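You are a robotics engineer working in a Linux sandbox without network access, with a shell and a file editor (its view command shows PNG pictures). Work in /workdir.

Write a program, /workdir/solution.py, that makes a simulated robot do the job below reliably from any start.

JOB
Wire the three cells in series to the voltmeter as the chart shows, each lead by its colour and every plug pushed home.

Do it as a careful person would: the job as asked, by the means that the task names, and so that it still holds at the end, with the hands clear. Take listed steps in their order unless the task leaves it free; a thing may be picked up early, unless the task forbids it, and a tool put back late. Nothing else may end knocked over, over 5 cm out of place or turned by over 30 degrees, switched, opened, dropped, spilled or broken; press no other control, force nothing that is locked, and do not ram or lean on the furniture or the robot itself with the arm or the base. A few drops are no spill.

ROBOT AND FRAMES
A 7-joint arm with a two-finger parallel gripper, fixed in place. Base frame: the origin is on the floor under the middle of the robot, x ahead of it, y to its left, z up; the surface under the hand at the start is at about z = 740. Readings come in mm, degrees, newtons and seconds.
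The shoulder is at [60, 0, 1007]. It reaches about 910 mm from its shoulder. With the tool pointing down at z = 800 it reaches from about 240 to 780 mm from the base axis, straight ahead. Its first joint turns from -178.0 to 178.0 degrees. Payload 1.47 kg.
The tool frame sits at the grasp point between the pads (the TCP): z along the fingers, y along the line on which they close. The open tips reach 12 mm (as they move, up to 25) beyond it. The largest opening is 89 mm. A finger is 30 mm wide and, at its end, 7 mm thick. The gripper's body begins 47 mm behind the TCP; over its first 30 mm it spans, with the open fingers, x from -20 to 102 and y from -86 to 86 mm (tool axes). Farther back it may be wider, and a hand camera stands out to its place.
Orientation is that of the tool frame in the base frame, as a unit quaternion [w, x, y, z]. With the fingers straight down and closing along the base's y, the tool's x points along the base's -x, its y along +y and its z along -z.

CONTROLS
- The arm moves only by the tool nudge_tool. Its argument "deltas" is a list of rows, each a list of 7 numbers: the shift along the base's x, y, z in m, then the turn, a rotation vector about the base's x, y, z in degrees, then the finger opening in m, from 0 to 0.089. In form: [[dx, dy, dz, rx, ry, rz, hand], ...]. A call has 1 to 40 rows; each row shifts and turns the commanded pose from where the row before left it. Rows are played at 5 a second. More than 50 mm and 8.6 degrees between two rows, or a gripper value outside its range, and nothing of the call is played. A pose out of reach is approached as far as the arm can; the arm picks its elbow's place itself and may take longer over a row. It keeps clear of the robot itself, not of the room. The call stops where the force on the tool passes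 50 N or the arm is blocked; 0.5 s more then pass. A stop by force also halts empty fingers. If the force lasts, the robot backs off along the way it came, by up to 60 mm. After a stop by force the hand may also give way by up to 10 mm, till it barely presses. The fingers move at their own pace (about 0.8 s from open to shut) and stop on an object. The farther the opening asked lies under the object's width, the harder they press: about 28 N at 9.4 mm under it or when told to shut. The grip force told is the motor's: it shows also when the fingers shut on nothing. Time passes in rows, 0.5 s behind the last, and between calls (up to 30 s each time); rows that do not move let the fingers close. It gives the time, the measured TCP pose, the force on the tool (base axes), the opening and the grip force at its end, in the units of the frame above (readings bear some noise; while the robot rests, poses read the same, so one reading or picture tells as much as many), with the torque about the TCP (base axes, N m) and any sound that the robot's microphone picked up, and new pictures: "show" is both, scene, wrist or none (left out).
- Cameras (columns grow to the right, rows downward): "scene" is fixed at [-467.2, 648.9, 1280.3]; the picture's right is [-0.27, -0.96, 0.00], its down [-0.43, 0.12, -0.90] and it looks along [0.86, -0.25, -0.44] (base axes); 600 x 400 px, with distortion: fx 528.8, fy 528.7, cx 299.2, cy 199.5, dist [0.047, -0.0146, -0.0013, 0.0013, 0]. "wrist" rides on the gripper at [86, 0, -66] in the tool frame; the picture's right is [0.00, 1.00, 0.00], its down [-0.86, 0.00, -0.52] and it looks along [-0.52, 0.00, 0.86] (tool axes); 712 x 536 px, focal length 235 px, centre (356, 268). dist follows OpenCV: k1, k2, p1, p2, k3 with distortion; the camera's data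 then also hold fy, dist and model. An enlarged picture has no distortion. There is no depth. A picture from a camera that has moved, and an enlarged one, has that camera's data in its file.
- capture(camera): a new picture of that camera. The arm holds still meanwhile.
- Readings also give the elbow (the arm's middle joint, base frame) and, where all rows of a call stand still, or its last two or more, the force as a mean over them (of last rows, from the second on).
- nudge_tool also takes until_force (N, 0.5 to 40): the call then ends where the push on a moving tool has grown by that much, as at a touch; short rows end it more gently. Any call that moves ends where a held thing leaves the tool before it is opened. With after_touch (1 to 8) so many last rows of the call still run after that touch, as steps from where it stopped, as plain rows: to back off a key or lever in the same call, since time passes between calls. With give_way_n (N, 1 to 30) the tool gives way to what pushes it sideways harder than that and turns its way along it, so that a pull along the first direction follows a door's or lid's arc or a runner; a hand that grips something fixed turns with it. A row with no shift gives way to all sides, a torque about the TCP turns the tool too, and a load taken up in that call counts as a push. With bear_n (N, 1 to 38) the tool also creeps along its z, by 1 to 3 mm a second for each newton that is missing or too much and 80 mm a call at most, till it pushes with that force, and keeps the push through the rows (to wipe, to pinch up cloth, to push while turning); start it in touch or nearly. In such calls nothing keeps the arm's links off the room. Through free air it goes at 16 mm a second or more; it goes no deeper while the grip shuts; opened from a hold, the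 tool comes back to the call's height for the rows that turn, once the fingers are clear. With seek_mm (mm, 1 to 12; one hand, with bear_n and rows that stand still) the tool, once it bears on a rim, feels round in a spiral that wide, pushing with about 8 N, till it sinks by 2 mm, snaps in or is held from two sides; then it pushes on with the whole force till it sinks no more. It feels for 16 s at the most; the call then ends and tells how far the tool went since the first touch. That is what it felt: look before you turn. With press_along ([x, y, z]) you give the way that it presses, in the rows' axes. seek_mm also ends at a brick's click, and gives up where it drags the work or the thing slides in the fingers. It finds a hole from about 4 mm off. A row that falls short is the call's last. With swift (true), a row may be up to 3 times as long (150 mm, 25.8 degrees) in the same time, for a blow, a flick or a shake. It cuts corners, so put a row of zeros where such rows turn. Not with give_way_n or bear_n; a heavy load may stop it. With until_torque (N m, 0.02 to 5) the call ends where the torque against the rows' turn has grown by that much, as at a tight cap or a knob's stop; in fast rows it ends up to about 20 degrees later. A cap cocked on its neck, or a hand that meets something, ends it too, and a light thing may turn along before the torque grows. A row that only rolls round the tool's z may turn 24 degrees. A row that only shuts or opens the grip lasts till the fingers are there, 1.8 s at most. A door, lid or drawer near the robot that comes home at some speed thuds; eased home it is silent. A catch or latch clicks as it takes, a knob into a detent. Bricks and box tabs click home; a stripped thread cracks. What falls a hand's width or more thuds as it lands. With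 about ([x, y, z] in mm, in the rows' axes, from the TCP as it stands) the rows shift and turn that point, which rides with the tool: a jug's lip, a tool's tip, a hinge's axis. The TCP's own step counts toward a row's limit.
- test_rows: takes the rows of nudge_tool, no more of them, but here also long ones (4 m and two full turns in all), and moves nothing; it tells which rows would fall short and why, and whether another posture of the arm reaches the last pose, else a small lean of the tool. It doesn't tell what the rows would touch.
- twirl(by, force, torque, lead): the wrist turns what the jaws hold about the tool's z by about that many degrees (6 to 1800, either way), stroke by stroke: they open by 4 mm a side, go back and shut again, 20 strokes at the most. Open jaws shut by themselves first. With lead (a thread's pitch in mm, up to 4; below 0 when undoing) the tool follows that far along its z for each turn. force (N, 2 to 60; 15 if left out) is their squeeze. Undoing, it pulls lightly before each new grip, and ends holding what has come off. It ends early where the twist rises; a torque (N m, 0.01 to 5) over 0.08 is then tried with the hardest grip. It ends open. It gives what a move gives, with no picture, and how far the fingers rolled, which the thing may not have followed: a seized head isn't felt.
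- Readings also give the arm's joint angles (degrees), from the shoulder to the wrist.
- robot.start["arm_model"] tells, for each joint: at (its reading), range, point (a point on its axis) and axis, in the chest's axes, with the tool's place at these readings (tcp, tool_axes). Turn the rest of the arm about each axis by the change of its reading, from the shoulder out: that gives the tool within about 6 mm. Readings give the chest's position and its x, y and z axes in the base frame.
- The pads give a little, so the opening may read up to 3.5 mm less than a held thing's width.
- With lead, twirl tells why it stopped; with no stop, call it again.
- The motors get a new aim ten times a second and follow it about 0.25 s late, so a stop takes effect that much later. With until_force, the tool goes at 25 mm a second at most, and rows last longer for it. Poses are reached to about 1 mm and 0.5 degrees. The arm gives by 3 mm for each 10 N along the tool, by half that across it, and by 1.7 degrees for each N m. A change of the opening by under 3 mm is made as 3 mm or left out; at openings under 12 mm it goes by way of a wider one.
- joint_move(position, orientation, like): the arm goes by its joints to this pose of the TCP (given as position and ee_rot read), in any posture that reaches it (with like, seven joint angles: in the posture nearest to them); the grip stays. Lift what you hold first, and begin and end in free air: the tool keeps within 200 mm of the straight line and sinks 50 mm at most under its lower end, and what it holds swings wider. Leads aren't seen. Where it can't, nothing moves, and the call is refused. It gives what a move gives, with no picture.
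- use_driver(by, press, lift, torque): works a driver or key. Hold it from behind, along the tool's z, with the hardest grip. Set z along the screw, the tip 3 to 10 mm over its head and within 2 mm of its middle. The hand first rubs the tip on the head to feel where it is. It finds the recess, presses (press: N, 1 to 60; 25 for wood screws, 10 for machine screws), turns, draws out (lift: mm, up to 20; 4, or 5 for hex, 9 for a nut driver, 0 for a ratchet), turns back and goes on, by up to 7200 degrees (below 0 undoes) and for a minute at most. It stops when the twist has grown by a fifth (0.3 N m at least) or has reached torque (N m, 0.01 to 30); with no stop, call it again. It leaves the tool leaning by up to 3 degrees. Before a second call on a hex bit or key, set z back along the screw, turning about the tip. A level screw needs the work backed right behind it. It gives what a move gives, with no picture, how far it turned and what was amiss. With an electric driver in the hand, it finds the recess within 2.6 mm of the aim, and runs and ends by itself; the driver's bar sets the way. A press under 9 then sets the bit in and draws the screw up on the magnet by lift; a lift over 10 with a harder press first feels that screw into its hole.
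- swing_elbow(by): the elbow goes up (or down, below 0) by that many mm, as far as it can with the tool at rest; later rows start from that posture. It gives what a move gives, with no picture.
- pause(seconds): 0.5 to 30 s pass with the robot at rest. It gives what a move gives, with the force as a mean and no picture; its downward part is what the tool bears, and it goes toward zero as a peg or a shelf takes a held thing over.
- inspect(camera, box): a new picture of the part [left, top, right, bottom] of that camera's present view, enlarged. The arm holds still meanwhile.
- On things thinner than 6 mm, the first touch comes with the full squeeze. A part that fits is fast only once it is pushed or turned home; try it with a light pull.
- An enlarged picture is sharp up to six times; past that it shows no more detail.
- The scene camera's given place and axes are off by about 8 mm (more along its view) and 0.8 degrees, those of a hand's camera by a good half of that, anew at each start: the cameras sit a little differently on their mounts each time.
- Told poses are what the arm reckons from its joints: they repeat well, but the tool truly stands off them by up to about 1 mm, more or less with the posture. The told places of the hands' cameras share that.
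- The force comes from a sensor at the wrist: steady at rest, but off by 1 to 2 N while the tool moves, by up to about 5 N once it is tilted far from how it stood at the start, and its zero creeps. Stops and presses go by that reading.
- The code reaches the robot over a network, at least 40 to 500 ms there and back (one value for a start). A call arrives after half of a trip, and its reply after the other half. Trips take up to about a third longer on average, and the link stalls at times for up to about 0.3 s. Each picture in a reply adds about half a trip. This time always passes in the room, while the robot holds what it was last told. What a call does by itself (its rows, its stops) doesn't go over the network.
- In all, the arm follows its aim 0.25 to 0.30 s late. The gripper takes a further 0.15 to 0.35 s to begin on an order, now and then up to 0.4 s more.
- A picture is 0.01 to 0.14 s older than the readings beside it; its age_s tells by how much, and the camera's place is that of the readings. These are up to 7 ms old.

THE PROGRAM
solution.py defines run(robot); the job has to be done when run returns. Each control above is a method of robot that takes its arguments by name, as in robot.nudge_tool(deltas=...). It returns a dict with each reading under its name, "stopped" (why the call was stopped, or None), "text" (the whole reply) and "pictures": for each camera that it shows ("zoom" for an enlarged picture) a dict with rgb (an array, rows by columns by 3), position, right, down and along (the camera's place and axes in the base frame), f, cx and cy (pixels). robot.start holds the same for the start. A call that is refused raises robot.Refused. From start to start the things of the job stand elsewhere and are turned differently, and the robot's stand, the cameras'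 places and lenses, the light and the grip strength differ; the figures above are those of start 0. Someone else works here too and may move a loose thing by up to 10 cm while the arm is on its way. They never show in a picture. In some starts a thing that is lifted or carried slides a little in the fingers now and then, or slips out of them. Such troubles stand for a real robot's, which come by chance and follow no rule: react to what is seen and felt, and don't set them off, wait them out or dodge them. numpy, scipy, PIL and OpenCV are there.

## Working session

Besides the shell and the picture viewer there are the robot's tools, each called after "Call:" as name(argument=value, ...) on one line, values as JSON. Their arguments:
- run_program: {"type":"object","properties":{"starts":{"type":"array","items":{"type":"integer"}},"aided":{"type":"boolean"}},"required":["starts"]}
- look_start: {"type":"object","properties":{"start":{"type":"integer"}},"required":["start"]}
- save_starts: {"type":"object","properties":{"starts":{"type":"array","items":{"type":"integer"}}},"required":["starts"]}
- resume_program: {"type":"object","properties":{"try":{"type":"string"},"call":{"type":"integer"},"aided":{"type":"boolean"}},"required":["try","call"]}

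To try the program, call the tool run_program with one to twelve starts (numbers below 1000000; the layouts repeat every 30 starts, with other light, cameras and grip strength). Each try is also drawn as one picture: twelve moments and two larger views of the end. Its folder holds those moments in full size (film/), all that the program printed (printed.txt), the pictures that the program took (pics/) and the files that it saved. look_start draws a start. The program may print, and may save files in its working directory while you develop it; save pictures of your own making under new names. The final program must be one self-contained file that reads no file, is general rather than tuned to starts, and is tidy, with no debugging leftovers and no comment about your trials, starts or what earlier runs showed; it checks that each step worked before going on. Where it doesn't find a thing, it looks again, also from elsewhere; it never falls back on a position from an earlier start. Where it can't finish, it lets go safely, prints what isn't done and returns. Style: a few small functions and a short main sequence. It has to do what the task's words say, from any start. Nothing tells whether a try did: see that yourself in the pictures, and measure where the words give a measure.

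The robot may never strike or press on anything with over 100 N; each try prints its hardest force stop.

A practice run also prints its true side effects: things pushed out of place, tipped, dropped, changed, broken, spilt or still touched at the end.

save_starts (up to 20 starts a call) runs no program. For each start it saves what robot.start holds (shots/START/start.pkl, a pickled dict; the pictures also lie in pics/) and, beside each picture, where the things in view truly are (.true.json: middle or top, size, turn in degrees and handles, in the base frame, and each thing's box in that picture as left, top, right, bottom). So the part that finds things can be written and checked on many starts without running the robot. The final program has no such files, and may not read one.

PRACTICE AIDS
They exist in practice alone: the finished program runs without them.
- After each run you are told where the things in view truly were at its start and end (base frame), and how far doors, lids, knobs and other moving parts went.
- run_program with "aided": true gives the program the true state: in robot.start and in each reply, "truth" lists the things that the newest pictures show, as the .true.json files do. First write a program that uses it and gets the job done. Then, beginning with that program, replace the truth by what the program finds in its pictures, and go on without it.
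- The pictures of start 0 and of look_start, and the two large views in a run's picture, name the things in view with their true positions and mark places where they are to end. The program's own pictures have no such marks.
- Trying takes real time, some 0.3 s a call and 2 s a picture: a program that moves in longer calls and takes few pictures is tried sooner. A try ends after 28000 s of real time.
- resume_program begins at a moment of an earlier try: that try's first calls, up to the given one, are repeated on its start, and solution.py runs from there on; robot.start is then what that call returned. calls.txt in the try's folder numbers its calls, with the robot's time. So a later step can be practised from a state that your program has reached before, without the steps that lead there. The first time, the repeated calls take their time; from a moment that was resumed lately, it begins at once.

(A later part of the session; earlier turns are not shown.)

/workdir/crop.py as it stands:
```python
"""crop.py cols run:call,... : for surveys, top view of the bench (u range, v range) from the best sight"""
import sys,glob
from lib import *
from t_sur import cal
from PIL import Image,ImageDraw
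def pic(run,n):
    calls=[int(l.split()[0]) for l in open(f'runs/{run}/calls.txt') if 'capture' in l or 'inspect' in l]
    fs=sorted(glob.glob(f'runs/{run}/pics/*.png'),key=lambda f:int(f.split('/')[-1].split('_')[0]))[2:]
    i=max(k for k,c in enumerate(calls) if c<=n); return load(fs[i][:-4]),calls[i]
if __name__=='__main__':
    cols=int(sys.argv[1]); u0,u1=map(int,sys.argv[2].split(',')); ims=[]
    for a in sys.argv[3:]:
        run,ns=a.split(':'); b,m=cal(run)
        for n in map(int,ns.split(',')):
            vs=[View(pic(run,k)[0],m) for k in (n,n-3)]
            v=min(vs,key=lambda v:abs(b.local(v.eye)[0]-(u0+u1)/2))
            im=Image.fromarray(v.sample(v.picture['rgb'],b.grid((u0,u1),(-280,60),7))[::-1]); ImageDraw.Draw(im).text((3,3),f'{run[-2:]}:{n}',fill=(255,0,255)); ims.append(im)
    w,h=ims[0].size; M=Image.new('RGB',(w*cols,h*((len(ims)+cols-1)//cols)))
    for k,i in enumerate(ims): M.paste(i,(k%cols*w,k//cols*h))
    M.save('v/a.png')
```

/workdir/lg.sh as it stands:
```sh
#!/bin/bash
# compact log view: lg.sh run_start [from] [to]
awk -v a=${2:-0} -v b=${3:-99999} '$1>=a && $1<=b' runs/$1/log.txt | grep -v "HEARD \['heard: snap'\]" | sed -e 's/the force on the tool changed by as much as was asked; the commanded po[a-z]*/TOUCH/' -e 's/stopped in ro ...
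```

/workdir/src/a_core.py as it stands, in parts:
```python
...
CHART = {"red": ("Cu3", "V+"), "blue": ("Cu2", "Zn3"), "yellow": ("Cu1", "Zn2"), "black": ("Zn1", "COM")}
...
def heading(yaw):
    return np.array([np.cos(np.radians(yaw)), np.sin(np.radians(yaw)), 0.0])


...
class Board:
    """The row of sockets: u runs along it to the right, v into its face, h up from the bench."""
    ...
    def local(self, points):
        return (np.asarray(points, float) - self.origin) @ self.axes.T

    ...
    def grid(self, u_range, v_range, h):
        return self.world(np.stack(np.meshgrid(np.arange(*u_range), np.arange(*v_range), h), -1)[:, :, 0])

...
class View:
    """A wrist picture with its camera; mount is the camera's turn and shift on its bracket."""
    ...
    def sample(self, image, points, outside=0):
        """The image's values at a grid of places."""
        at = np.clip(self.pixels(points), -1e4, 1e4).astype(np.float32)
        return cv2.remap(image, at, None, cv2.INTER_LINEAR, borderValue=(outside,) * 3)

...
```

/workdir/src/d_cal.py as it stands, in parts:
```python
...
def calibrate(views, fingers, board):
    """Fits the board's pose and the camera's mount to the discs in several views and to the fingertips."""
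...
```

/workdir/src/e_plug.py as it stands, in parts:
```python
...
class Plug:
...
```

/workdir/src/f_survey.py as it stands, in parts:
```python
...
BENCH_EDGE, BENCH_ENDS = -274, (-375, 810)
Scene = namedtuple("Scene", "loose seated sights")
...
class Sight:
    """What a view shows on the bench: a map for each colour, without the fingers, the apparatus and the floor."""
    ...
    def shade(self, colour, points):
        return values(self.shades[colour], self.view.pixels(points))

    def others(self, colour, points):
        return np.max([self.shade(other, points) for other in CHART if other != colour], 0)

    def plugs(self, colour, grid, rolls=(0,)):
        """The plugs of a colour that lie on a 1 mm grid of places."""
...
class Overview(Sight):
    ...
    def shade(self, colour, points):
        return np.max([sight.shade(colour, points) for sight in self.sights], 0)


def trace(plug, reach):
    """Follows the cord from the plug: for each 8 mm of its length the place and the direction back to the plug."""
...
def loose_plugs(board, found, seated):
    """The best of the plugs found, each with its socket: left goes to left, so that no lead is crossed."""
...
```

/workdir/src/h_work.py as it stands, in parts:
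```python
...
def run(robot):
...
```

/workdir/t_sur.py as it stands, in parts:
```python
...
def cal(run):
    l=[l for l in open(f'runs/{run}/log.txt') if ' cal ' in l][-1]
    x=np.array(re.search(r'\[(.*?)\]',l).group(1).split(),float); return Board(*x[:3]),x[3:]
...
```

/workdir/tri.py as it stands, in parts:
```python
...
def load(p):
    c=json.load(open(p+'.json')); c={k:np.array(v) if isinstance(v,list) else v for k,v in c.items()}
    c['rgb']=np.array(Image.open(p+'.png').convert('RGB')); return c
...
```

View /workdir/v/a.png

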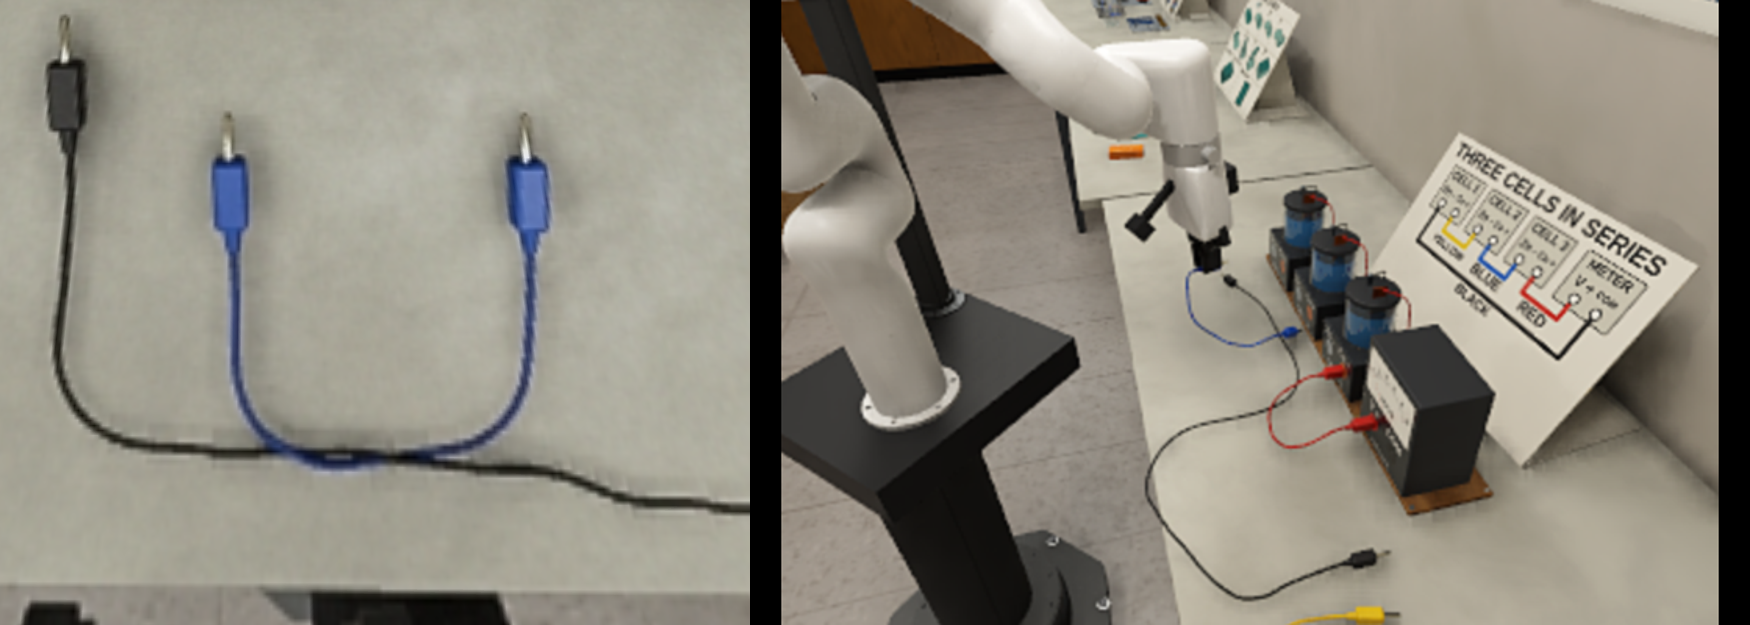

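```bash
cd /workdir && cat src/z_dev.py; cat t_sur.py | head -40; cat t_scene.py | head -50; W=220 ./lg.sh 035_start229 0 140 | grep -E "SURVEY|TASK"; ls runs | wc -l; ls runs/*/log.txt | wc -l
```

```text
import pickle as _pickle
np.set_printoptions(precision=1, suppress=True, linewidth=200)
_D = {"truth": [], "n": 0, "t": 0, "held": [], "log": open("log.txt", "w")}


def _f(x):
    if isinstance(x, (float, np.floating)):
        return f"{x:.2f}"
    return str(x)


def dev(*words):
    print(f"{_D['n']:3d} {_D['t']:5.0f}s", *map(_f, words), file=_D["log"], flush=True)


def extra(reply):
    skip = ("time", "position", "ee_rot", "wrist_force", "torque", "opening", "grasp_force", "joint angles", "elbow",
            "chest position", "chest axes", "joints allow a turn about the tool's z of", "truth")
    return [l[:200] for l in reply["text"].split("\n") if l.split(":")[0] not in skip]


class dev_robot:
    def __init__(self, robot):
        self._r, self.start, self.Refused = robot, robot.start, robot.Refused

    def __getattr__(self, name):
        def call(**k):
            try:
                r = getattr(self._r, name)(**k)
            except self._r.Refused as e:
                dev("REFUSED", name, str(e)[:300])
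                raise
            _D["n"] += 1
            _D["t"] = r.get("time", _D["t"])
            if r.get("pictures") and "truth" in r:
                _D["truth"] = r["truth"]
            if name == "joint_move":
                dev("  swing like", np.round(k["like"]).astype(int), "got", np.round(r["joint angles"]).astype(int), r["stopped"] or "")
            if "heard" in r["text"]:
                dev("  HEARD", [l for l in r["text"].split("\n") if "heard" in l])
            return r
        return call


def dev_move(arm, poses, short, options):
    r = arm.reply
    if r["stopped"] or short or "DEVALL" in globals():
        dev("  move", "SHORT" if short and not r["stopped"] else "", (r["stopped"] or "")[:90], "left", poses[-1].place - r["position"], "F", r["wrist_force"], "J", np.round(r["joint angles"]).astype(int), "o", r["opening"], extra(r) if short and not r["stopped"] else "")


def true_plug(colour, place):
    T = [t for t in _D["truth"] if t["name"] == colour + " banana plug"]
    return min(T, key=lambda t: np.linalg.norm(t["centre"] - place), default=None)


def _err(p):
    t = true_plug(p.colour, p.middle)
    if t is None:
        return ""
    e = (p.middle - t["centre"]) @ p.axes.T
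    return f"<{e[0]:.1f},{e[1]:.1f},{e[2]:.0f},{wrap(p.yaw - t['yaw'] - 90):.0f}>"


def dev_survey(board, loose, found, sights):
    _D["board"] = board
    dev("SURVEY", len(sights), len(found), *[f"{p.colour[:3]}({board.local(p.middle)[0]:.0f},{board.local(p.middle)[1]:.0f},{wrap(p.yaw - board.yaw):.0f}) {p.fit:.2f}" for p in sorted(loose, key=lambda p: p.colour)])


def dev_task(board, task):
    if task:
        dev("TASK", task.grip.plug.colour, board.local(task.grip.plug.middle)[:2].round(), "cord" if task.grip.cord else "flip" if task.grip.flip else "", "side", task.side, "->", task.grip.plug.socket, "seat" if task.seats else "lay", "cost", task.cost, "grip", task.grip.cost)


def dev_hover(plug, seen):
    dev("hover", seen.fit, "roll", seen.roll, (seen.middle - plug.middle) @ plug.axes.T, wrap(seen.yaw - plug.yaw), _err(seen), "clutter", clutter(seen.sight, seen.colour, Pose(seen.world([-17, 0, 0]), seen.yaw, 0)))


def _in_hand(arm, colour):
    tcp, axes = arm.measured()
    t = true_plug(colour, tcp + 25 * axes[:, 2])
    if t is None:
        return None, None
    return tool_axes(0, TILT) @ axes.T @ (t["centre"] - tcp) - HELD, t


def dev_held(arm, view, colour, edge, pin, fill, reach, aside, fit, pitch):
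    off, t = _in_hand(arm, colour)
    dev("held", colour, f"edge {edge:.1f} pin {pin:.1f} fill {fill:.0f} fit {fit:.2f} p {pitch:.1f} reach {reach:.1f} y {aside:.1f} z {(edge+pin-1.3)/0.917:.1f} true", off, t and (t["yaw"], t["tilt"]), "o", arm.reply["opening"], "J", np.round(arm.reply["joint angles"]).astype(int))
    _D["held"].append((_D["n"], colour, view.picture, arm.mount, arm.measured(), t))
    _pickle.dump(_D["held"], open("held.pkl", "wb"))


def dev_tasks(board, tasks):
    best = {}
    for t in sorted(tasks, key=lambda t: t.cost):
        best.setdefault((t.grip.plug.socket, "k" if t.grip.cord else "f" if t.grip.flip else "s" if t.seats else "l"), t)
    dev("opts", *[f"{k[0]}:{k[1]}{'+' if t.side > 0 else '-'}{t.cost:.1f}" for k, t in best.items()])


def dev_spread(arm, board, poses):
    if not carry(arm, *poses[:-4]):
        return False
    arm.look()
    dev("HANG", board.local(arm.measured()[0]).round(), [(t["name"][:3], board.local(t["centre"]).round()) for t in _D["truth"] if "plug" in t["name"] and t["centre"][2] > 765 and board.local(t["centre"])[1] < -15], np.round(arm.reply["joint angles"]).astype(int))
    return carry(arm, *poses[-4:])
from lib import *
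import re
def cal(run):
    l=[l for l in open(f'runs/{run}/log.txt') if ' cal ' in l][-1]
    x=np.array(re.search(r'\[(.*?)\]',l).group(1).split(),float); return Board(*x[:3]),x[3:]
if __name__=='__main__':
    run=sys.argv[1]; b,m=cal(run); ims=[]
    for n in sys.argv[2:]:
        v=View(load(f'runs/{run}/pics/{n}_wrist'),m); s=Sight(v,b,set()); u=int(b.local(v.eye)[0])
        grid=b.world(np.stack(np.meshgrid(np.arange(u-300,u+300),np.arange(BENCH_EDGE,120),7),-1)[:,:,0])
        print(n,[(p.colour[:3],*b.local(p.middle)[:2].astype(int).tolist(),round(float(p.fit),2)) for c in CHART for p in s.plugs(c,grid)])
        ims.append(np.hstack([v.picture['rgb'],(np.dstack([s.shades['black']]*3)*255).astype(np.uint8)])[:330])
    Image.fromarray(np.vstack(ims)).save('v/a.png')
"""t_scene.py run call seated... : plan offline from the survey ending at that call"""
from crop import *
class R: pass
def scene(run,n,seated):
    st=int(run.split('start')[1]); b,m=cal(run)
    r=R(); r.start=pickle.load(open(f'shots/{st%30}/start.pkl','rb')); a=Arm(r); found=[];sights=[]
    for k in (n-3,n):
        v=View(pic(run,k)[0],m); s=Sight(v,b,seated); u=int(b.local(v.eye)[0]); sights.append(s)
        found+=[p for c in CHART for p in s.plugs(c,b.grid((u-300,u+300),(BENCH_EDGE,170),7))]
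    return a,b,Scene(loose_plugs(b,found,seated),seated,sights)
if __name__=='__main__':
    run,n=sys.argv[1],int(sys.argv[2]); seated=set(sys.argv[3].split(',')) if len(sys.argv)>3 else set()
    if sys.argv[3:4] and sys.argv[3][0]=='-': seated=set(SOCKETS)-set(sys.argv[3][1:].split(','))
    a,b,sc=scene(run,n,seated); t=time.time()
    T=sorted([x for p in sc.loose for x in tasks_for(a,b,p,sc,[])],key=lambda t:t.cost); print(time.time()-t)
    for x in T[:8]:
        g=x.grip; a.pose=g.pose
        print(g.plug.socket,round(x.cost,1),'side',x.side,'cord',g.cord,'flip',g.flip,b.local(g.pose.place).round(),round(g.pose.yaw-b.yaw), '' if x.seats or np.isinf(x.cost) else b.local(free_spot(a,b,g,x.side,sc).place).round())
    for p in sc.loose: print(p.socket,[tuple(b.local(q)[:2].round().astype(int).tolist()) for l,q,y in trace(p,170)][::4])
 6 412s SURVEY 2 5 bla(13,-83,111) 0.73 bla(588,-68,-1) 0.74 blu(180,-10,93) 0.61 yel(-247,-91,-6) 0.68 yel(-151,-87,13) 0.66
 6 412s TASK blue [280. -9.] side 1 -> Zn3 seat cost 7.04 grip 0
 31 510s SURVEY 2 5 bla(8,-71,99) 0.74 bla(587,-69,-1) 0.74 blu(194,-47,-1) 0.72 yel(-247,-91,-7) 0.69 yel(-151,-87,14) 0.66
 31 510s TASK blue [194. -47.] side 1 -> Cu2 seat cost 0.53 grip 0.12
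 57 577s SURVEY 2 4 bla(8,-71,99) 0.74 bla(588,-69,-1) 0.74 yel(-247,-91,-6) 0.69 yel(-151,-87,13) 0.65
 57 577s TASK black [8. -71.] flip side -1 -> Zn1 lay cost -1.93 grip 0.00
 75 631s SURVEY 2 4 bla(1,-188,0) 0.72 bla(587,-69,8) 0.72 yel(-247,-91,-6) 0.69 yel(-151,-87,14) 0.67
 75 631s TASK yellow [-247. -91.] side -1 -> Cu1 seat cost 0.41 grip 0.34
102 741s SURVEY 2 3 bla(1,-188,-1) 0.70 bla(587,-69,7) 0.73 yel(149,-90,-12) 0.68
102 741s TASK yellow [149. -90.] side -1 -> Zn2 seat cost 0.35 grip 0.08
127 805s SURVEY 2 2 bla(1,-188,1) 0.74 bla(587,-69,7) 0.72
127 805s TASK black [587. -69.] side 1 -> COM seat cost 0.08 grip 0.00
204
165
```

```bash
cd /workdir && cat lib.py && nproc && cat > t_edge.py <<'E'
from crop import *
import os
from multiprocessing import Pool
refs={}
for r in sorted(os.listdir('runs')):
    try: refs[int(r.split('start')[1])%30]=cal(r)[0]
    except Exception: pass
def one(run):
    try: b,m=cal(run)
    except Exception: b,m=refs[int(run.split('start')[1])%30],None
    L=[l.split() for l in open(f'runs/{run}/calls.txt')]
    calls=[int(l[0]) for l in L if l[-1] in('capture','inspect')]
    fs=sorted(glob.glob(f'runs/{run}/pics/*.png'),key=lambda f:int(f.split('/')[-1].split('_')[0]))[2:]
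    out=[]
    if m is None:
        vs=[View(load(f[:-4])) for f in fs[:6] if 'wrist' in f]
        m=np.zeros(6)
        for _ in range(2): b,m,_=calibrate([View(v.picture,m) for v in vs],[],b)
    for c,f in zip(calls,fs):
        if 'wrist' not in f: continue
        v=View(load(f[:-4]),m); e=b.local(v.eye)
        if e[2]<330 or v.axes[2]@b.axes[1]>0: continue
        s=Sight(v,b,set()); g=b.grid((max(e[0]-300,-375),min(e[0]+300,810)),(-274,-230),2)
        out.append((run,c,round(e[0]),{k:(s.shade(k,g)>0.5).sum(1) for k in CHART}))
    return out
if __name__=='__main__':
    runs=[r for r in sorted(os.listdir('runs')) if int(r[:3])>=27]
    with Pool(4) as p: R=sum(p.map(one,runs),[])
    pickle.dump(R,open('edge.pkl','wb')); print(len(R))
E
time python3 t_edge.py
```

```text
import pickle,sys,glob,json,time
for _f in sorted(glob.glob('/workdir/src/[a-y]_*.py')): exec(''.join(l for l in open(_f) if '#DEV' not in l))
from tri import load
from PIL import Image
np.set_printoptions(precision=2,suppress=True,linewidth=200)
2
2491
real	4m29.402s
user	8m46.851s
sys	0m4.618s
```

```bash
cd /workdir && cat > t_edge2.py <<'E'
import pickle,numpy as np,collections
R=pickle.load(open('edge.pkl','rb'))
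# rows: v=-274+i
by=collections.defaultdict(list)
for run,c,u,d in R:
    for k,row in d.items():
        band=row[5:13].sum()   # -269..-262
        if band>12: by[run].append(f"{c}@{u}:{k[:3]}{band}/{row[:5].sum()}/{row[13:24].sum()}")
for r,l in by.items(): print(r,len(l),' '.join(l[:7]))
print(len(by),len({r[0] for r in R}))
E
python3 t_edge2.py | cut -c1-230
```

```text
027_start44 1 258@-105:bla19/0/48
027_start49 6 122@511:bla56/3/115 150@511:bla54/0/102 177@511:bla54/0/101 203@511:bla51/3/106 225@511:bla33/0/74 246@511:bla52/0/87
027_start58 1 226@513:bla38/0/69
027_start78 2 223@1:bla84/46/147 226@511:bla47/0/77
028_start94 1 23@512:yel36/2/68
028_start97 17 23@511:bla23/17/33 26@1:bla91/0/148 43@511:bla32/20/19 46@2:bla104/39/147 70@511:bla31/3/26 73@1:bla84/0/153 95@512:bla26/40/28
029_start102 16 23@504:bla238/0/313 26@-6:bla44/0/306 43@503:bla231/37/306 46@-6:bla40/0/299 69@504:bla105/0/306 72@-5:bla48/0/307 94@504:bla227/49/325
029_start103 23 26@506:bla373/0/199 29@-3:bla219/0/183 32@595:bla29/98/0 48@506:bla348/0/199 51@-3:bla232/0/186 74@506:bla449/64/237 77@-3:bla225/0/186
029_start104 6 214@0:bla23/0/59 239@0:bla45/0/70 255@1:bla30/0/72 264@251:bla19/0/39 280@2:bla42/0/71 291@2:bla25/0/70
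029_start107 2 234@0:bla96/0/83 237@509:bla57/0/122
029_start109 21 122@513:bla67/6/115 150@513:bla58/26/117 176@511:bla57/25/106 179@601:bla65/30/77 193@512:bla56/33/118 196@602:bla56/0/80 210@512:bla58/22/109
029_start111 21 23@507:bla54/0/190 26@-2:bla18/0/120 42@507:bla66/0/178 45@-2:bla29/0/136 61@507:bla50/0/189 64@-1:bla32/0/117 82@-4:red32/0/66
030_start109 6 131@512:bla65/31/136 159@511:bla65/26/106 186@512:bla66/29/117 212@510:bla67/27/120 234@512:bla56/22/105 255@511:bla64/25/117
030_start118 1 226@508:bla53/6/76
030_start134 3 224@2:bla55/14/80 249@3:bla52/0/86 265@2:bla28/0/51
030_start139 12 121@509:bla43/4/81 149@509:bla49/0/65 176@509:bla52/4/65 187@509:bla48/6/73 203@509:bla52/2/67 219@508:bla40/4/79 222@598:bla54/1/75
030_start169 8 145@507:bla23/0/25 203@596:bla20/0/62 253@597:bla17/0/52 278@248:yel45/0/5 318@247:yel64/8/18 344@249:yel43/0/17 370@247:yel66/54/10
032_start169 2 7@247:yel67/11/11 55@247:yel58/0/6
033_start187 16 23@508:bla103/4/24 26@-1:bla91/19/135 43@508:bla103/13/15 46@-2:bla87/22/118 70@508:bla63/0/18 73@-2:bla95/17/115 95@509:bla75/22/19
033_start199 2 131@513:bla68/42/104 159@511:bla46/0/97
033_start229 5 204@510:bla14/0/64 213@251:bla50/12/81 237@249:bla58/28/87 268@250:bla81/20/103 280@248:bla80/19/111
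033_start259 2 131@513:bla52/4/71 168@511:bla53/12/68
036_start192 16 23@507:bla194/0/312 26@-1:bla52/0/357 43@507:bla231/0/316 46@-2:bla45/0/356 69@507:bla181/0/305 72@-3:bla49/0/347 94@507:bla207/0/320
036_start193 16 23@507:bla364/47/99 26@-3:bla239/94/132 42@507:bla373/96/105 45@-3:bla233/57/136 68@507:bla371/36/102 71@-3:bla244/77/141 93@507:bla354/41/89
036_start194 4 215@1:bla49/4/95 240@1:bla35/0/84 256@1:bla85/23/96 272@1:bla59/0/212
036_start198 10 26@6:bla30/1/129 45@7:bla21/0/143 72@7:bla18/0/124 97@7:bla22/0/118 120@6:bla31/0/125 148@7:bla30/0/135 173@7:bla23/0/133
036_start200 1 324@509:bla27/12/71
036_start289 2 122@512:bla61/28/103 151@512:bla45/0/96
037_start201 20 23@512:bla69/0/200 26@3:bla41/3/143 42@512:bla59/0/191 45@2:bla25/0/151 61@512:bla62/8/183 64@2:bla29/0/156 87@513:bla40/0/196
037_start208 1 226@507:bla55/17/80
037_start224 15 59@505:bla51/18/69 62@-5:bla34/4/48 86@505:bla49/7/60 89@-4:bla34/0/43 111@505:bla45/8/56 114@-3:bla34/5/45 138@505:bla41/8/48
038_start300 1 234@512:bla82/0/110
038_start304 1 223@510:bla14/0/89
038_start305 6 390@506:bla14/0/8 407@506:bla14/0/17 423@505:bla22/0/48 440@506:bla41/1/22 457@506:bla44/4/13 476@-4:bla18/0/18
038_start307 16 23@514:yel27/4/39 23@514:bla23/0/2 26@7:bla109/0/166 43@515:bla38/46/0 46@6:bla105/0/170 73@7:bla118/7/166 95@516:bla38/44/0
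038_start319 2 121@512:bla52/27/69 160@513:bla24/0/57
040_start312 16 23@511:bla250/15/263 26@2:bla26/0/247 43@512:bla81/0/257 46@2:bla18/0/241 69@511:bla97/0/251 72@2:bla24/0/274 94@511:bla163/0/271
040_start313 20 26@508:bla372/65/181 29@0:bla140/0/136 45@509:bla286/0/136 48@0:bla233/71/132 71@509:bla375/28/158 74@-1:bla197/0/138 96@509:bla331/0/144
040_start314 17 59@508:bla27/8/50 62@0:bla30/9/44 84@508:bla33/2/49 87@-1:bla66/24/72 111@509:bla44/0/52 114@-1:bla131/58/92 136@509:bla38/14/48
040_start315 1 226@519:bla39/4/51
040_start317 2 236@-2:bla257/145/118 239@507:bla158/0/266
040_start318 2 222@1:bla53/0/122 225@510:bla39/0/73
040_start321 16 23@508:bla74/0/258 26@0:bla81/2/222 42@508:bla84/21/244 45@0:bla66/0/209 68@507:bla70/0/256 71@-2:bla77/0/218 93@508:bla79/39/260
040_start349 3 122@515:bla45/12/93 141@514:bla33/10/76 166@515:bla24/0/81
44 111
```

```bash
cd /workdir && cat > t_weave0.py <<'E'
from crop import *
import os
from multiprocessing import Pool
refs={}
for r in sorted(os.listdir('runs')):
    try: refs[int(r.split('start')[1])%30]=cal(r)[0]
    except Exception: pass
def calib(run):
    try: return cal(run)
    except Exception: pass
    b=refs[int(run.split('start')[1])%30]; m=np.zeros(6)
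    fs=sorted(glob.glob(f'runs/{run}/pics/*.png'),key=lambda f:int(f.split('/')[-1].split('_')[0]))[2:]
    vs=[View(load(f[:-4])) for f in fs[:6] if 'wrist' in f]
    for _ in range(2): b,m,_=calibrate([View(v.picture,m) for v in vs],[],b)
    return b,m
def surveys(run):
    L=[l.split() for l in open(f'runs/{run}/calls.txt')]
    calls=[int(l[0]) for l in L if l[-1] in('capture','inspect')]
    fs=sorted(glob.glob(f'runs/{run}/pics/*.png'),key=lambda f:int(f.split('/')[-1].split('_')[0]))[2:]
    G=[]
    for c,f in zip(calls,fs):
        if 'wrist' not in f or c<21: continue
        if G and c-G[-1][-1][0]<=4: G[-1].append((c,f))
        else: G.append([(c,f)])
    return G
def one(run):
    b,m=calib(run); out=[]
    G=surveys(run)
    for g in G[:1] if not run.endswith(tuple(str(19+30*k) for k in range(20))) else G[:5]:
        if len(g)<2: continue
        found=[];sights=[]
        for c,f in g[:2]:
            v=View(load(f[:-4]),m); s=Sight(v,b,set()); u=int(b.local(v.eye)[0]); sights.append(s)
            found+=[p for k in CHART for p in s.plugs(k,b.grid((u-300,u+300),(BENCH_EDGE,170),7))]
        out.append((run,g[0][0],(*b.origin[:2],b.yaw),m,[f for c,f in g[:2]],[(p.colour,p.middle,p.yaw,p.fit,p.socket,sights.index(p.sight)) for p in loose_plugs(b,found,set())]))
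    return out
if __name__=='__main__':
    runs=[r for r in sorted(os.listdir('runs')) if int(r[:3]) in (27,28,29,30,33,36,37,38,40)]
    with Pool(2) as p: R=sum(p.map(one,runs),[])
    pickle.dump(R,open('first.pkl','wb')); print(len(R))
E
time python3 t_weave0.py
```

```text
156
real	1m23.914s
user	2m37.151s
sys	0m4.115s
```

```bash
cd /workdir && cat > t_weave.py <<'E'
from lib import *
from PIL import ImageDraw
R=pickle.load(open('first.pkl','rb'))
def scene(rec):
    run,c,bp,m,fs,pl=rec; b=Board(*bp); sights=[Sight(View(load(f[:-4]),m),b,set()) for f in fs]; loose=[]
    for col,mid,yaw,fit,sock,i in pl:
        p=Plug(col,mid,yaw); p.fit,p.socket,p.sight=fit,sock,sights[i]; loose.append(p)
    return b,Scene(loose,set(),sights)
if __name__=='__main__':
    seen=set(); ims=[]
    for rec in R[::-1]:
        k=int(rec[0].split('start')[1])%30
        if k in seen or rec[1]>27: continue
        seen.add(k); b,sc=scene(rec); vs=sorted((s.view for s in sc.sights),key=lambda v:b.local(v.eye)[0])
        parts=[v.sample(v.picture['rgb'],b.grid(r,(-280,-20),4))[::-1] for v,r in zip(vs,((-110,250),(250,640)))]
        im=Image.fromarray(np.hstack(parts)); im=im.resize((im.width*2//3,im.height*2//3),Image.LANCZOS); ImageDraw.Draw(im).text((3,3),str(k),fill=(255,0,255)); ims.append((k,im))
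    ims=[i for k,i in sorted(ims,key=lambda t:t[0])]; cols=3
    w,h=ims[0].size; M=Image.new('RGB',(w*cols,h*((len(ims)+cols-1)//cols)))
    for k,i in enumerate(ims): M.paste(i,(k%cols*w,k//cols*h))
    M.save('v/a.png'); print(M.size)
E
python3 t_weave.py
```

```text
(1500, 1730)
```

View /workdir/v/a.png

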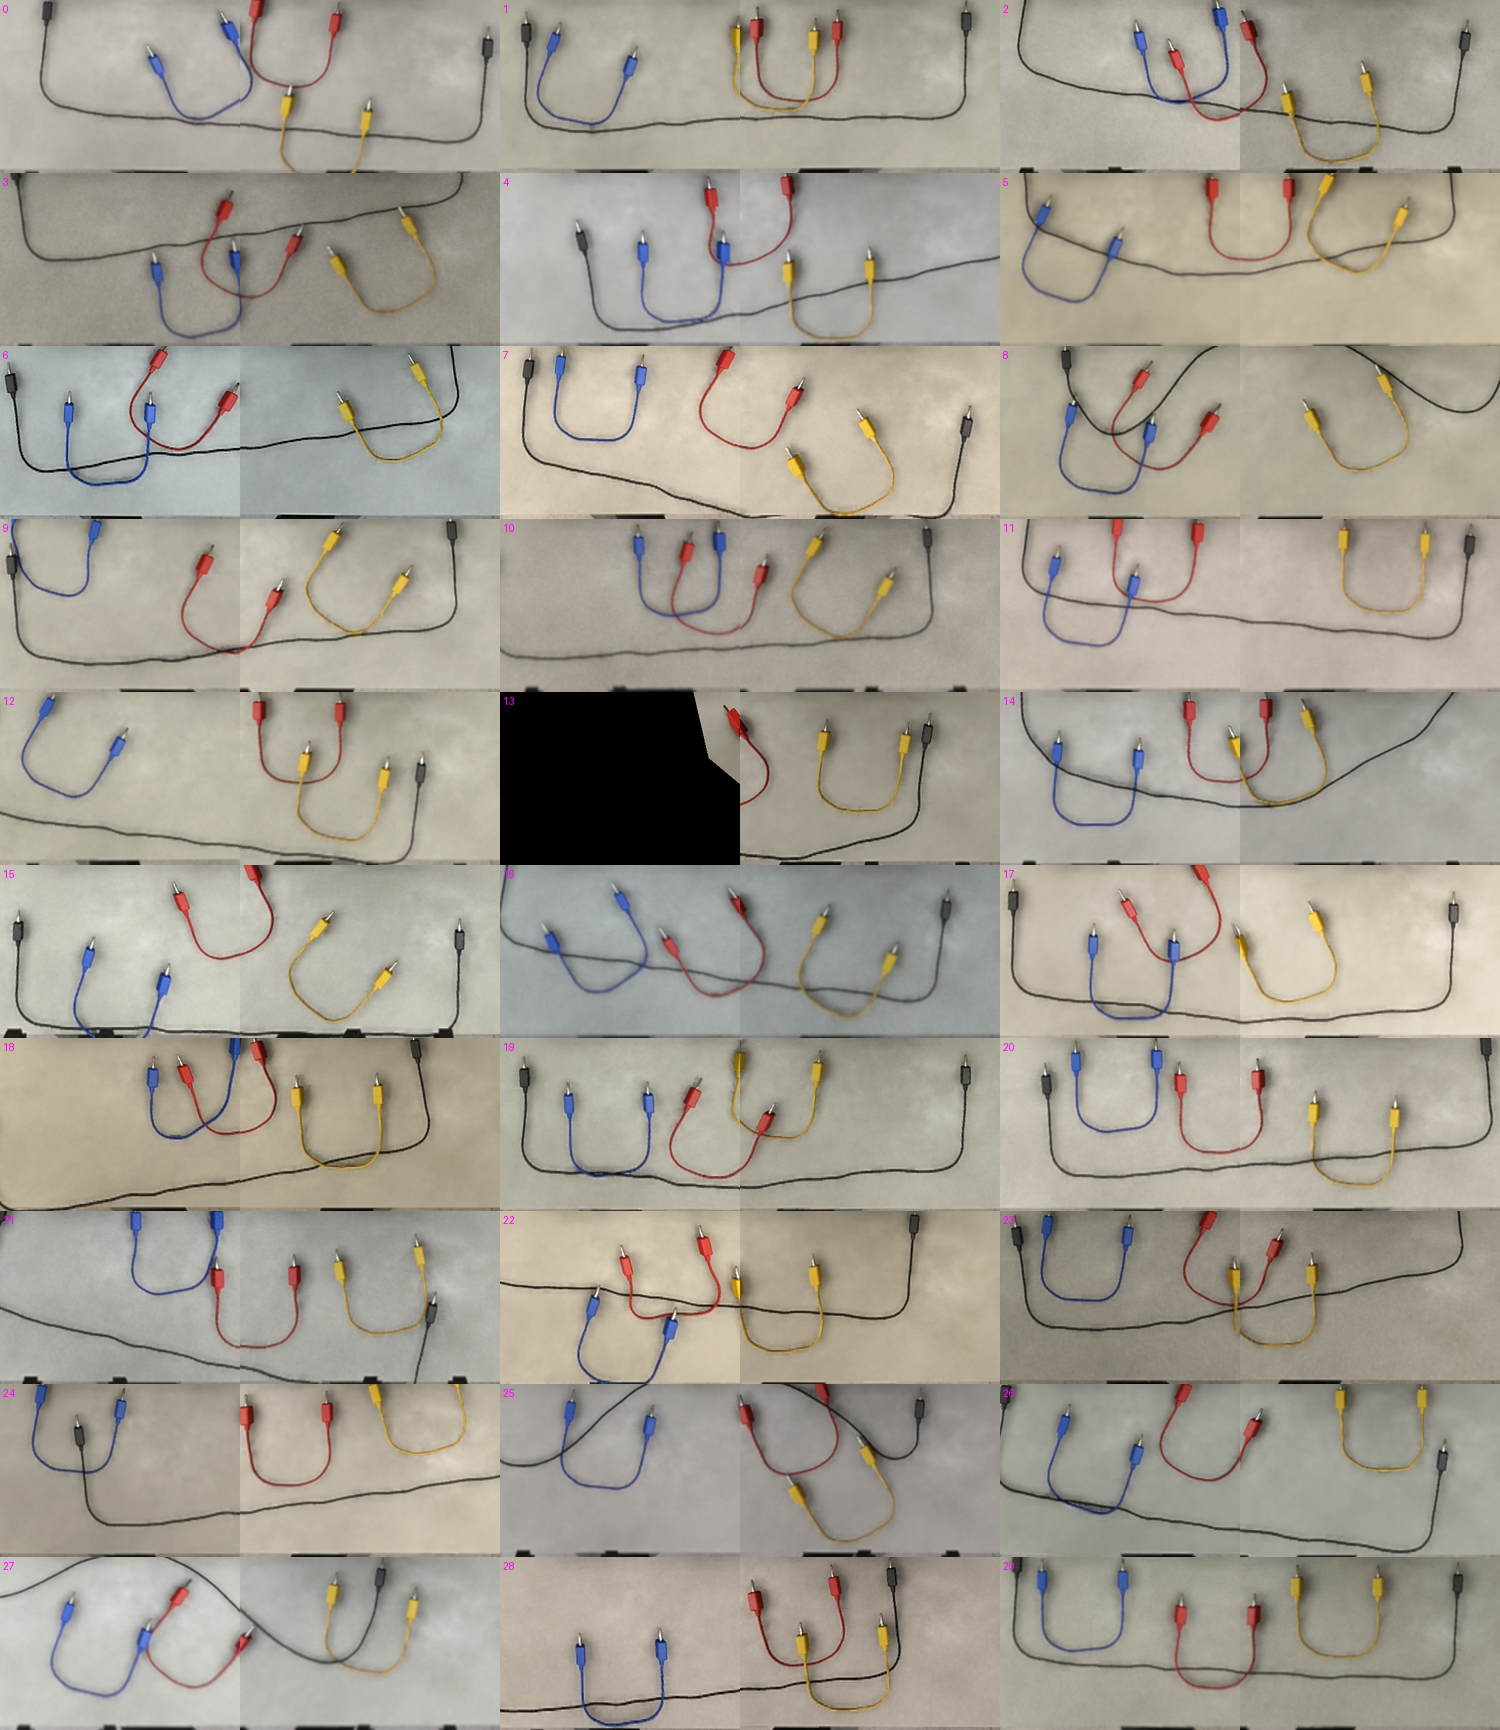

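```bash
cd /workdir && cat > t_weave2.py <<'E'
from t_weave import *
def prof(p):
    T=list(trace(p,290)); pts=np.array([q for _,q,_ in T]); 
    s=np.arange(0,len(T)-1,0.25); P=np.stack([np.interp(s,range(len(T)),pts[:,k]) for k in range(3)],1); Y=np.interp(s,range(len(T)),[y for *_,y in T])
    N=np.array([heading(y+90) for y in Y]); G=P[:,None]+np.arange(-10,10.1,0.5)[:,None]*N[:,None]
    return G
ims=[]
for rec in R:
    k=int(rec[0].split('start')[1])%30
    if (k,) not in [(19,),(9,),(26,),(25,),(2,),(18,)] or rec[1]>27 or int(rec[0][:3])<33: continue
    b,sc=scene(rec)
    for p in sc.loose:
        if p.colour!={19:'blue',9:'red',26:'blue',25:'blue',2:'red',18:'yellow'}[k]: continue
        G=prof(p); own=p.sight.shade(p.colour,G); oth=p.sight.others(p.colour,G)
        raw=p.sight.view.sample(p.sight.view.picture['rgb'],G)
        im=np.vstack([raw.transpose(1,0,2),(np.dstack([own.T,oth.T,oth.T])*255).astype(np.uint8)])
        im=Image.fromarray(im).resize((im.shape[1]*4,im.shape[0])); ImageDraw.Draw(im).text((3,0),f'{rec[0][9:]}({k}) {p.socket}',fill=(255,0,255)); ims.append(im)
cols=2; w,h=570,84; M=Image.new('RGB',(w*cols,h*((len(ims)+cols-1)//cols)))
for k,i in enumerate(ims): M.paste(i,(k%cols*w,k//cols*h))
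M.save('v/a.png'); print(M.size)
E
python3 t_weave2.py
```

```text
(1140, 1176)
```

View /workdir/v/a.png

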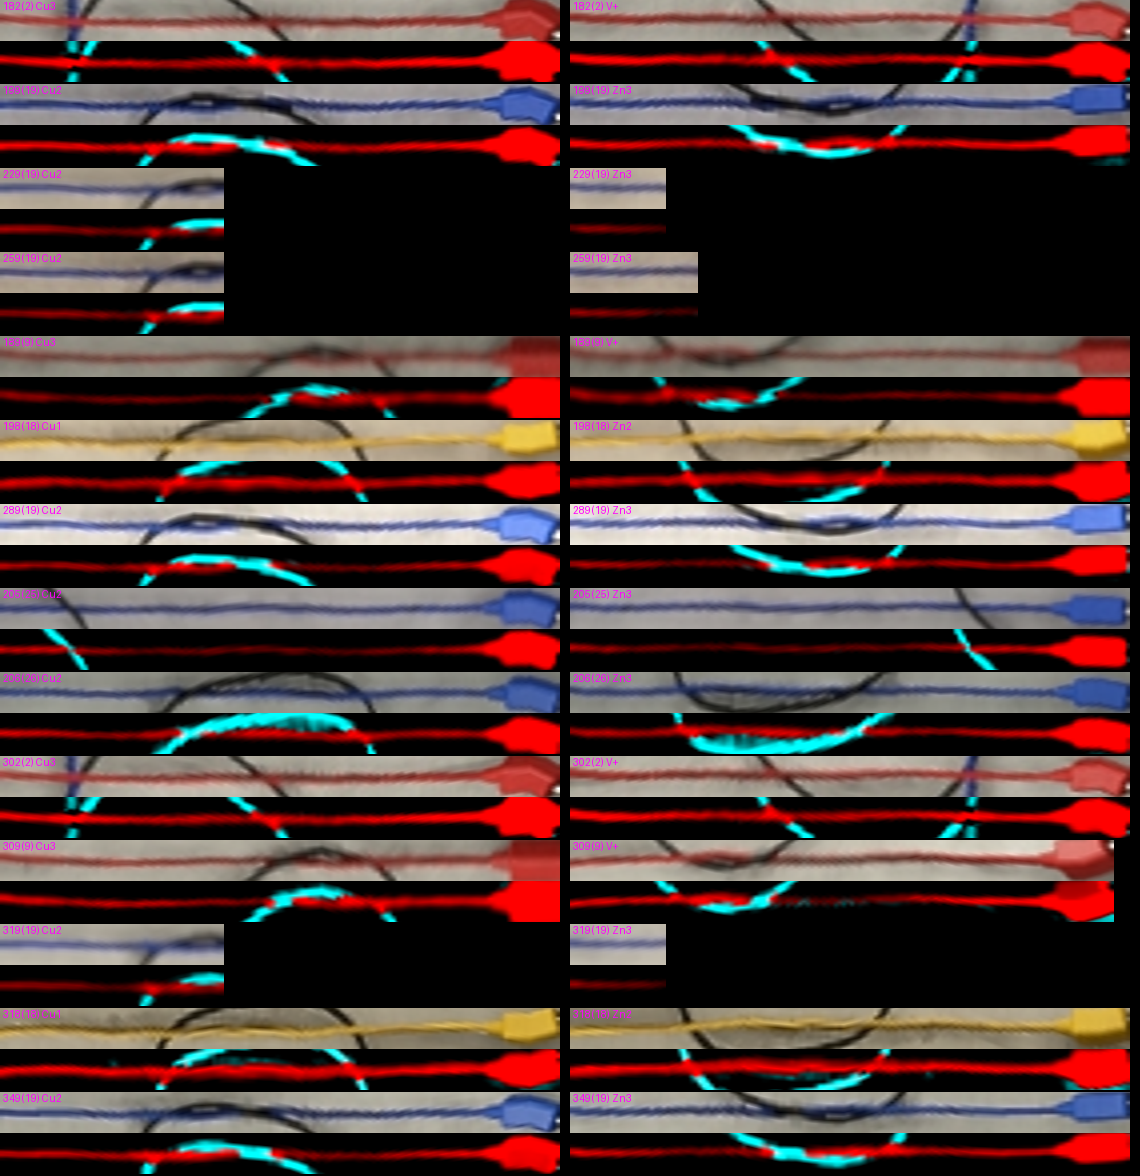

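```bash
cd /workdir && for r in $(ls runs); do n=${r#*start}; k=$((n%30)); if [ -f runs/$r/log.txt ] && [ ${r:0:3} -ge 19 ] && { [ $k = 9 ] || [ $k = 26 ] || [ $k = 19 ]; }; then c=blue; [ $k = 9 ] && c=red; echo "== $r ($k)"; grep -E "SURVEY|TASK|opts" runs/$r/log.txt | awk -v c=$c '/SURVEY/{s=$0; if(f){print s; exit}} /opts/{o=$0} /TASK/ && $4==c && !f {f=1; print s; print o; print $0}' | sed -e '/SURVEY/s/ \(yel\|red\|blu\)([^)]*) [0-9.]*//g' | cut -c1-150; fi; done 2>/dev/null | head -120
```

```text
== 019_start19 (19)
 82   250s SURVEY 2 8 bla(-75,-72,4) 0.72 bla(586,-69,-1) 0.78
 82   250s opts Cu2:s-0.1 Zn3:s-0.2 Cu1:s+12.0 Zn2:s+12.0 Zn1:s-24.1 COM:s+24.1 Zn1:l+inf COM:l-inf
 82   250s TASK blue [ -10. -112.]  side -1 -> Cu2 seat cost 0.10 grip 0.05
107   344s SURVEY 2 9 bla(-89,-72,-7) 0.72 bla(587,-70,-17) 0.77
== 020_start39 (9)
 35   117s SURVEY 2 10 bla(-88,-83,6) 0.71 bla(569,-34,4) 0.76
 35   117s opts Cu3:s-0.3 V+:s-1.1 Zn3:s-16.3 Zn3:k-17.2 Cu2:k-17.3 Cu2:s-19.9 Cu1:s+24.0 Zn2:s+24.1 COM:s+36.1 Zn1:s-37.0 Zn1:l+inf COM:l-inf
 35   117s TASK red [200. -83.]  side -1 -> Cu3 seat cost 0.25 grip 0.03
 57   213s SURVEY 2 8 bla(-88,-83,11) 0.72 bla(569,-35,-13) 0.78
== 027_start49 (19)
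 98   277s SURVEY 2 6 bla(-75,-74,3) 0.70 bla(585,-71,-1) 0.78
 98   277s opts Zn3:s-0.1 Cu2:s-0.6 Cu1:s+12.0 Zn2:s+12.3 Zn1:s-24.1 COM:s+24.2
 98   277s TASK blue [ 109. -112.]  side -1 -> Zn3 seat cost 0.13 grip 0.04
125   372s SURVEY 2 7 bla(11,-88,107) 0.77 bla(585,-71,11) 0.80
== 027_start56 (26)
 97   252s SURVEY 2 7 bla(-100,-31,-5) 0.75 bla(551,-127,-8) 0.77
 97   252s opts Cu2:s-0.2 Zn3:s-0.8 Cu1:s+12.1 Zn2:s+12.1 Zn1:s-24.1 COM:s+24.2
 97   252s TASK blue [-14. -76.]  side -1 -> Cu2 seat cost 0.25 grip 0.08
124   346s SURVEY 2 9 bla(-92,-40,69) 0.67 bla(540,-131,-25) 0.75
== 028_start99 (9)
 46   127s SURVEY 2 9 bla(-92,-83,5) 0.67 bla(566,-33,4) 0.77
 46   127s opts Cu3:s-0.4 V+:s-1.1 Cu2:s-15.8 Zn3:s-16.1 Zn3:k-17.2 Cu2:k-17.2 Zn2:s+24.1 Cu1:s+24.1 COM:s+36.1 Zn1:s-36.8 Cu2:f-inf Zn3:f-inf
 46   127s TASK red [196. -82.]  side -1 -> Cu3 seat cost 0.37 grip 0.00
 73   229s SURVEY 2 7 bla(-92,-83,11) 0.70 bla(566,-35,-32) 0.79
== 029_start109 (19)
 98   279s SURVEY 2 7 bla(-74,-71,3) 0.75 bla(587,-69,-4) 0.76
 98   279s opts Zn3:s-0.1 Cu2:s-0.4 Zn2:s-12.5 Cu1:s-12.5 Zn1:s-24.1 COM:s+24.1
 98   279s TASK blue [ 110. -110.]  side -1 -> Zn3 seat cost 0.11 grip 0.02
125   375s SURVEY 2 6 bla(13,-88,107) 0.76 bla(587,-70,7) 0.81
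== 030_start109 (19)
107   288s SURVEY 2 7 bla(-74,-73,3) 0.77 bla(587,-70,-1) 0.79
107   288s opts Zn3:s-0.1 Cu2:s-0.4 Cu1:s+12.0 Zn2:s+12.3 Zn1:s-24.1 COM:s+24.1
107   288s TASK blue [ 110. -112.]  side -1 -> Zn3 seat cost 0.12 grip 0.03
134   384s SURVEY 2 5 bla(13,-89,107) 0.77 bla(586,-71,12) 0.77
== 030_start116 (26)
 97   263s SURVEY 2 6 bla(-98,-33,-6) 0.72 bla(554,-130,-9) 0.70
 97   263s opts Cu2:s-0.2 Zn3:s-0.9 Zn2:s+12.1 Cu1:s+12.1 Zn1:s-24.1 COM:s+24.1
 97   263s TASK blue [-11. -78.]  side -1 -> Cu2 seat cost 0.24 grip 0.07
124   360s SURVEY 2 6 bla(-92,-40,67) 0.70 bla(543,-135,-25) 0.70
== 030_start139 (19)
 97   263s SURVEY 2 6 bla(-74,-71,2) 0.72 bla(586,-69,-1) 0.73
 97   263s opts Zn3:s-0.5 Cu2:s-0.7 Cu1:s-12.6 Zn2:s-12.7 Zn1:s-24.1 COM:s+24.1
 97   263s TASK blue [ 110. -110.]  side -1 -> Zn3 seat cost 0.48 grip 0.38
124   357s SURVEY 2 6 bla(13,-88,106) 0.73 bla(585,-70,11) 0.73
== 030_start146 (26)
106   312s SURVEY 2 6 bla(-98,-32,-7) 0.74 bla(552,-129,-9) 0.72
106   312s opts Cu2:s-0.3 Zn3:s-1.0 Cu1:s+12.1 Zn2:s+12.1 Zn1:s-24.1 COM:s+24.1
106   312s TASK blue [-12. -77.]  side -1 -> Cu2 seat cost 0.25 grip 0.09
133   418s SURVEY 2 6 bla(-91,-40,69) 0.70 bla(541,-132,-23) 0.72
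== 030_start169 (19)
121   282s SURVEY 2 6 bla(-69,-73,1) 0.69 bla(589,-72,-1) 0.70
121   282s opts Zn3:s-0.7 Cu2:s-0.9 Cu1:s-12.7 Zn2:s-12.8 COM:s+24.1 Zn1:s-24.1
121   282s TASK blue [ 114. -112.]  side -1 -> Zn3 seat cost 0.67 grip 0.58
148   376s SURVEY 2 5 bla(16,-89,106) 0.70 bla(589,-72,10) 0.69
== 032_start169 (19)
== 033_start199 (19)
107   282s SURVEY 2 7 bla(-70,-72,4) 0.73 bla(590,-70,-1) 0.79
107   282s opts Zn3:s-0.1 Cu2:s-0.5 Cu1:s+12.0 Zn2:k+17.3 Zn1:s-24.1 COM:s+24.1 Zn2:s-inf Zn2:f-inf
107   282s TASK blue [ 113. -111.]  side -1 -> Zn3 seat cost 0.09 grip 0.00
134   375s SURVEY 2 5 bla(13,-88,107) 0.77 bla(590,-71,11) 0.81
== 033_start229 (19)
 97   305s SURVEY 2 6 bla(-72,-71,2) 0.73 bla(588,-69,-1) 0.74
 97   305s opts Zn3:s-0.5 Cu2:s-0.6 Cu1:s-12.4 Zn2:s-12.6 Zn1:s-24.1 COM:s+24.1
 97   305s TASK blue [ 112. -110.]  side -1 -> Zn3 seat cost 0.47 grip 0.38
124   412s SURVEY 2 5 bla(12,-83,110) 0.73 bla(588,-69,-1) 0.74
== 033_start259 (19)
 98   298s SURVEY 2 7 bla(-69,-73,2) 0.72 bla(590,-71,-1) 0.78
 98   298s opts Zn3:s-0.4 Cu2:s-0.5 Cu1:s+12.0 Zn2:k+17.3 Zn1:s-24.1 COM:s+24.1 Zn2:s-inf Zn2:f-inf
 98   298s TASK blue [ 114. -112.]  side -1 -> Zn3 seat cost 0.36 grip 0.27
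134   418s SURVEY 2 5 bla(14,-88,106) 0.75 bla(589,-72,10) 0.75
== 035_start229 (19)
  6   412s SURVEY 2 5 bla(13,-83,111) 0.73 bla(588,-68,-1) 0.74
  6   412s opts Zn3:s+7.0 Cu1:s-12.4 Zn2:s-12.6 COM:s+24.1 Zn1:f-28.1 Cu2:s-inf Cu2:f-inf Zn1:s-inf
  6   412s TASK blue [280.  -9.]  side 1 -> Zn3 seat cost 7.04 grip 0
 31   510s SURVEY 2 5 bla(8,-71,99) 0.74 bla(587,-69,-1) 0.74
== 036_start189 (9)
 46   125s SURVEY 2 8 bla(-88,-84,2) 0.62 bla(569,-34,3) 0.72
 46   125s opts Cu3:s-0.7 V+:s-2.0 Zn3:s-16.0 Zn3:k-17.2 Cu2:k-17.3 Cu2:s-19.4 Zn2:s+24.1 Cu1:s+24.2 COM:s+36.1 Zn1:s-36.8 Cu2:f-inf Zn3:f-inf
 46   125s TASK red [200. -84.]  side -1 -> Cu3 seat cost 0.70 grip 0.32
 73   224s SURVEY 2 7 bla(-89,-84,6) 0.60 bla(569,-36,-35) 0.74
== 036_start289 (19)
 98   279s SURVEY 2 6 bla(-75,-72,3) 0.75 bla(585,-69,-1) 0.79
 98   279s opts Zn3:s-0.2 Cu2:s-0.4 Cu1:s-12.6 Zn2:s-12.6 Zn1:s-24.1 COM:s+24.1
 98   279s TASK blue [ 109. -111.]  side -1 -> Zn3 seat cost 0.21 grip 0.11
125   375s SURVEY 2 5 bla(14,-88,106) 0.77 bla(585,-69,10) 0.78
== 037_start206 (26)
 97   253s SURVEY 2 6 bla(-100,-32,-5) 0.77 bla(553,-129,-8) 0.75
 97   253s opts Cu2:s-0.2 Zn3:s-0.8 Cu1:s+12.1 Zn2:s+12.1 Zn1:s-24.1 COM:s+24.1
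 97   253s TASK blue [-14. -78.]  side -1 -> Cu2 seat cost 0.23 grip 0.07
124   345s SURVEY 2 7 bla(-79,-45,69) 0.73 bla(542,-134,-23) 0.73
```

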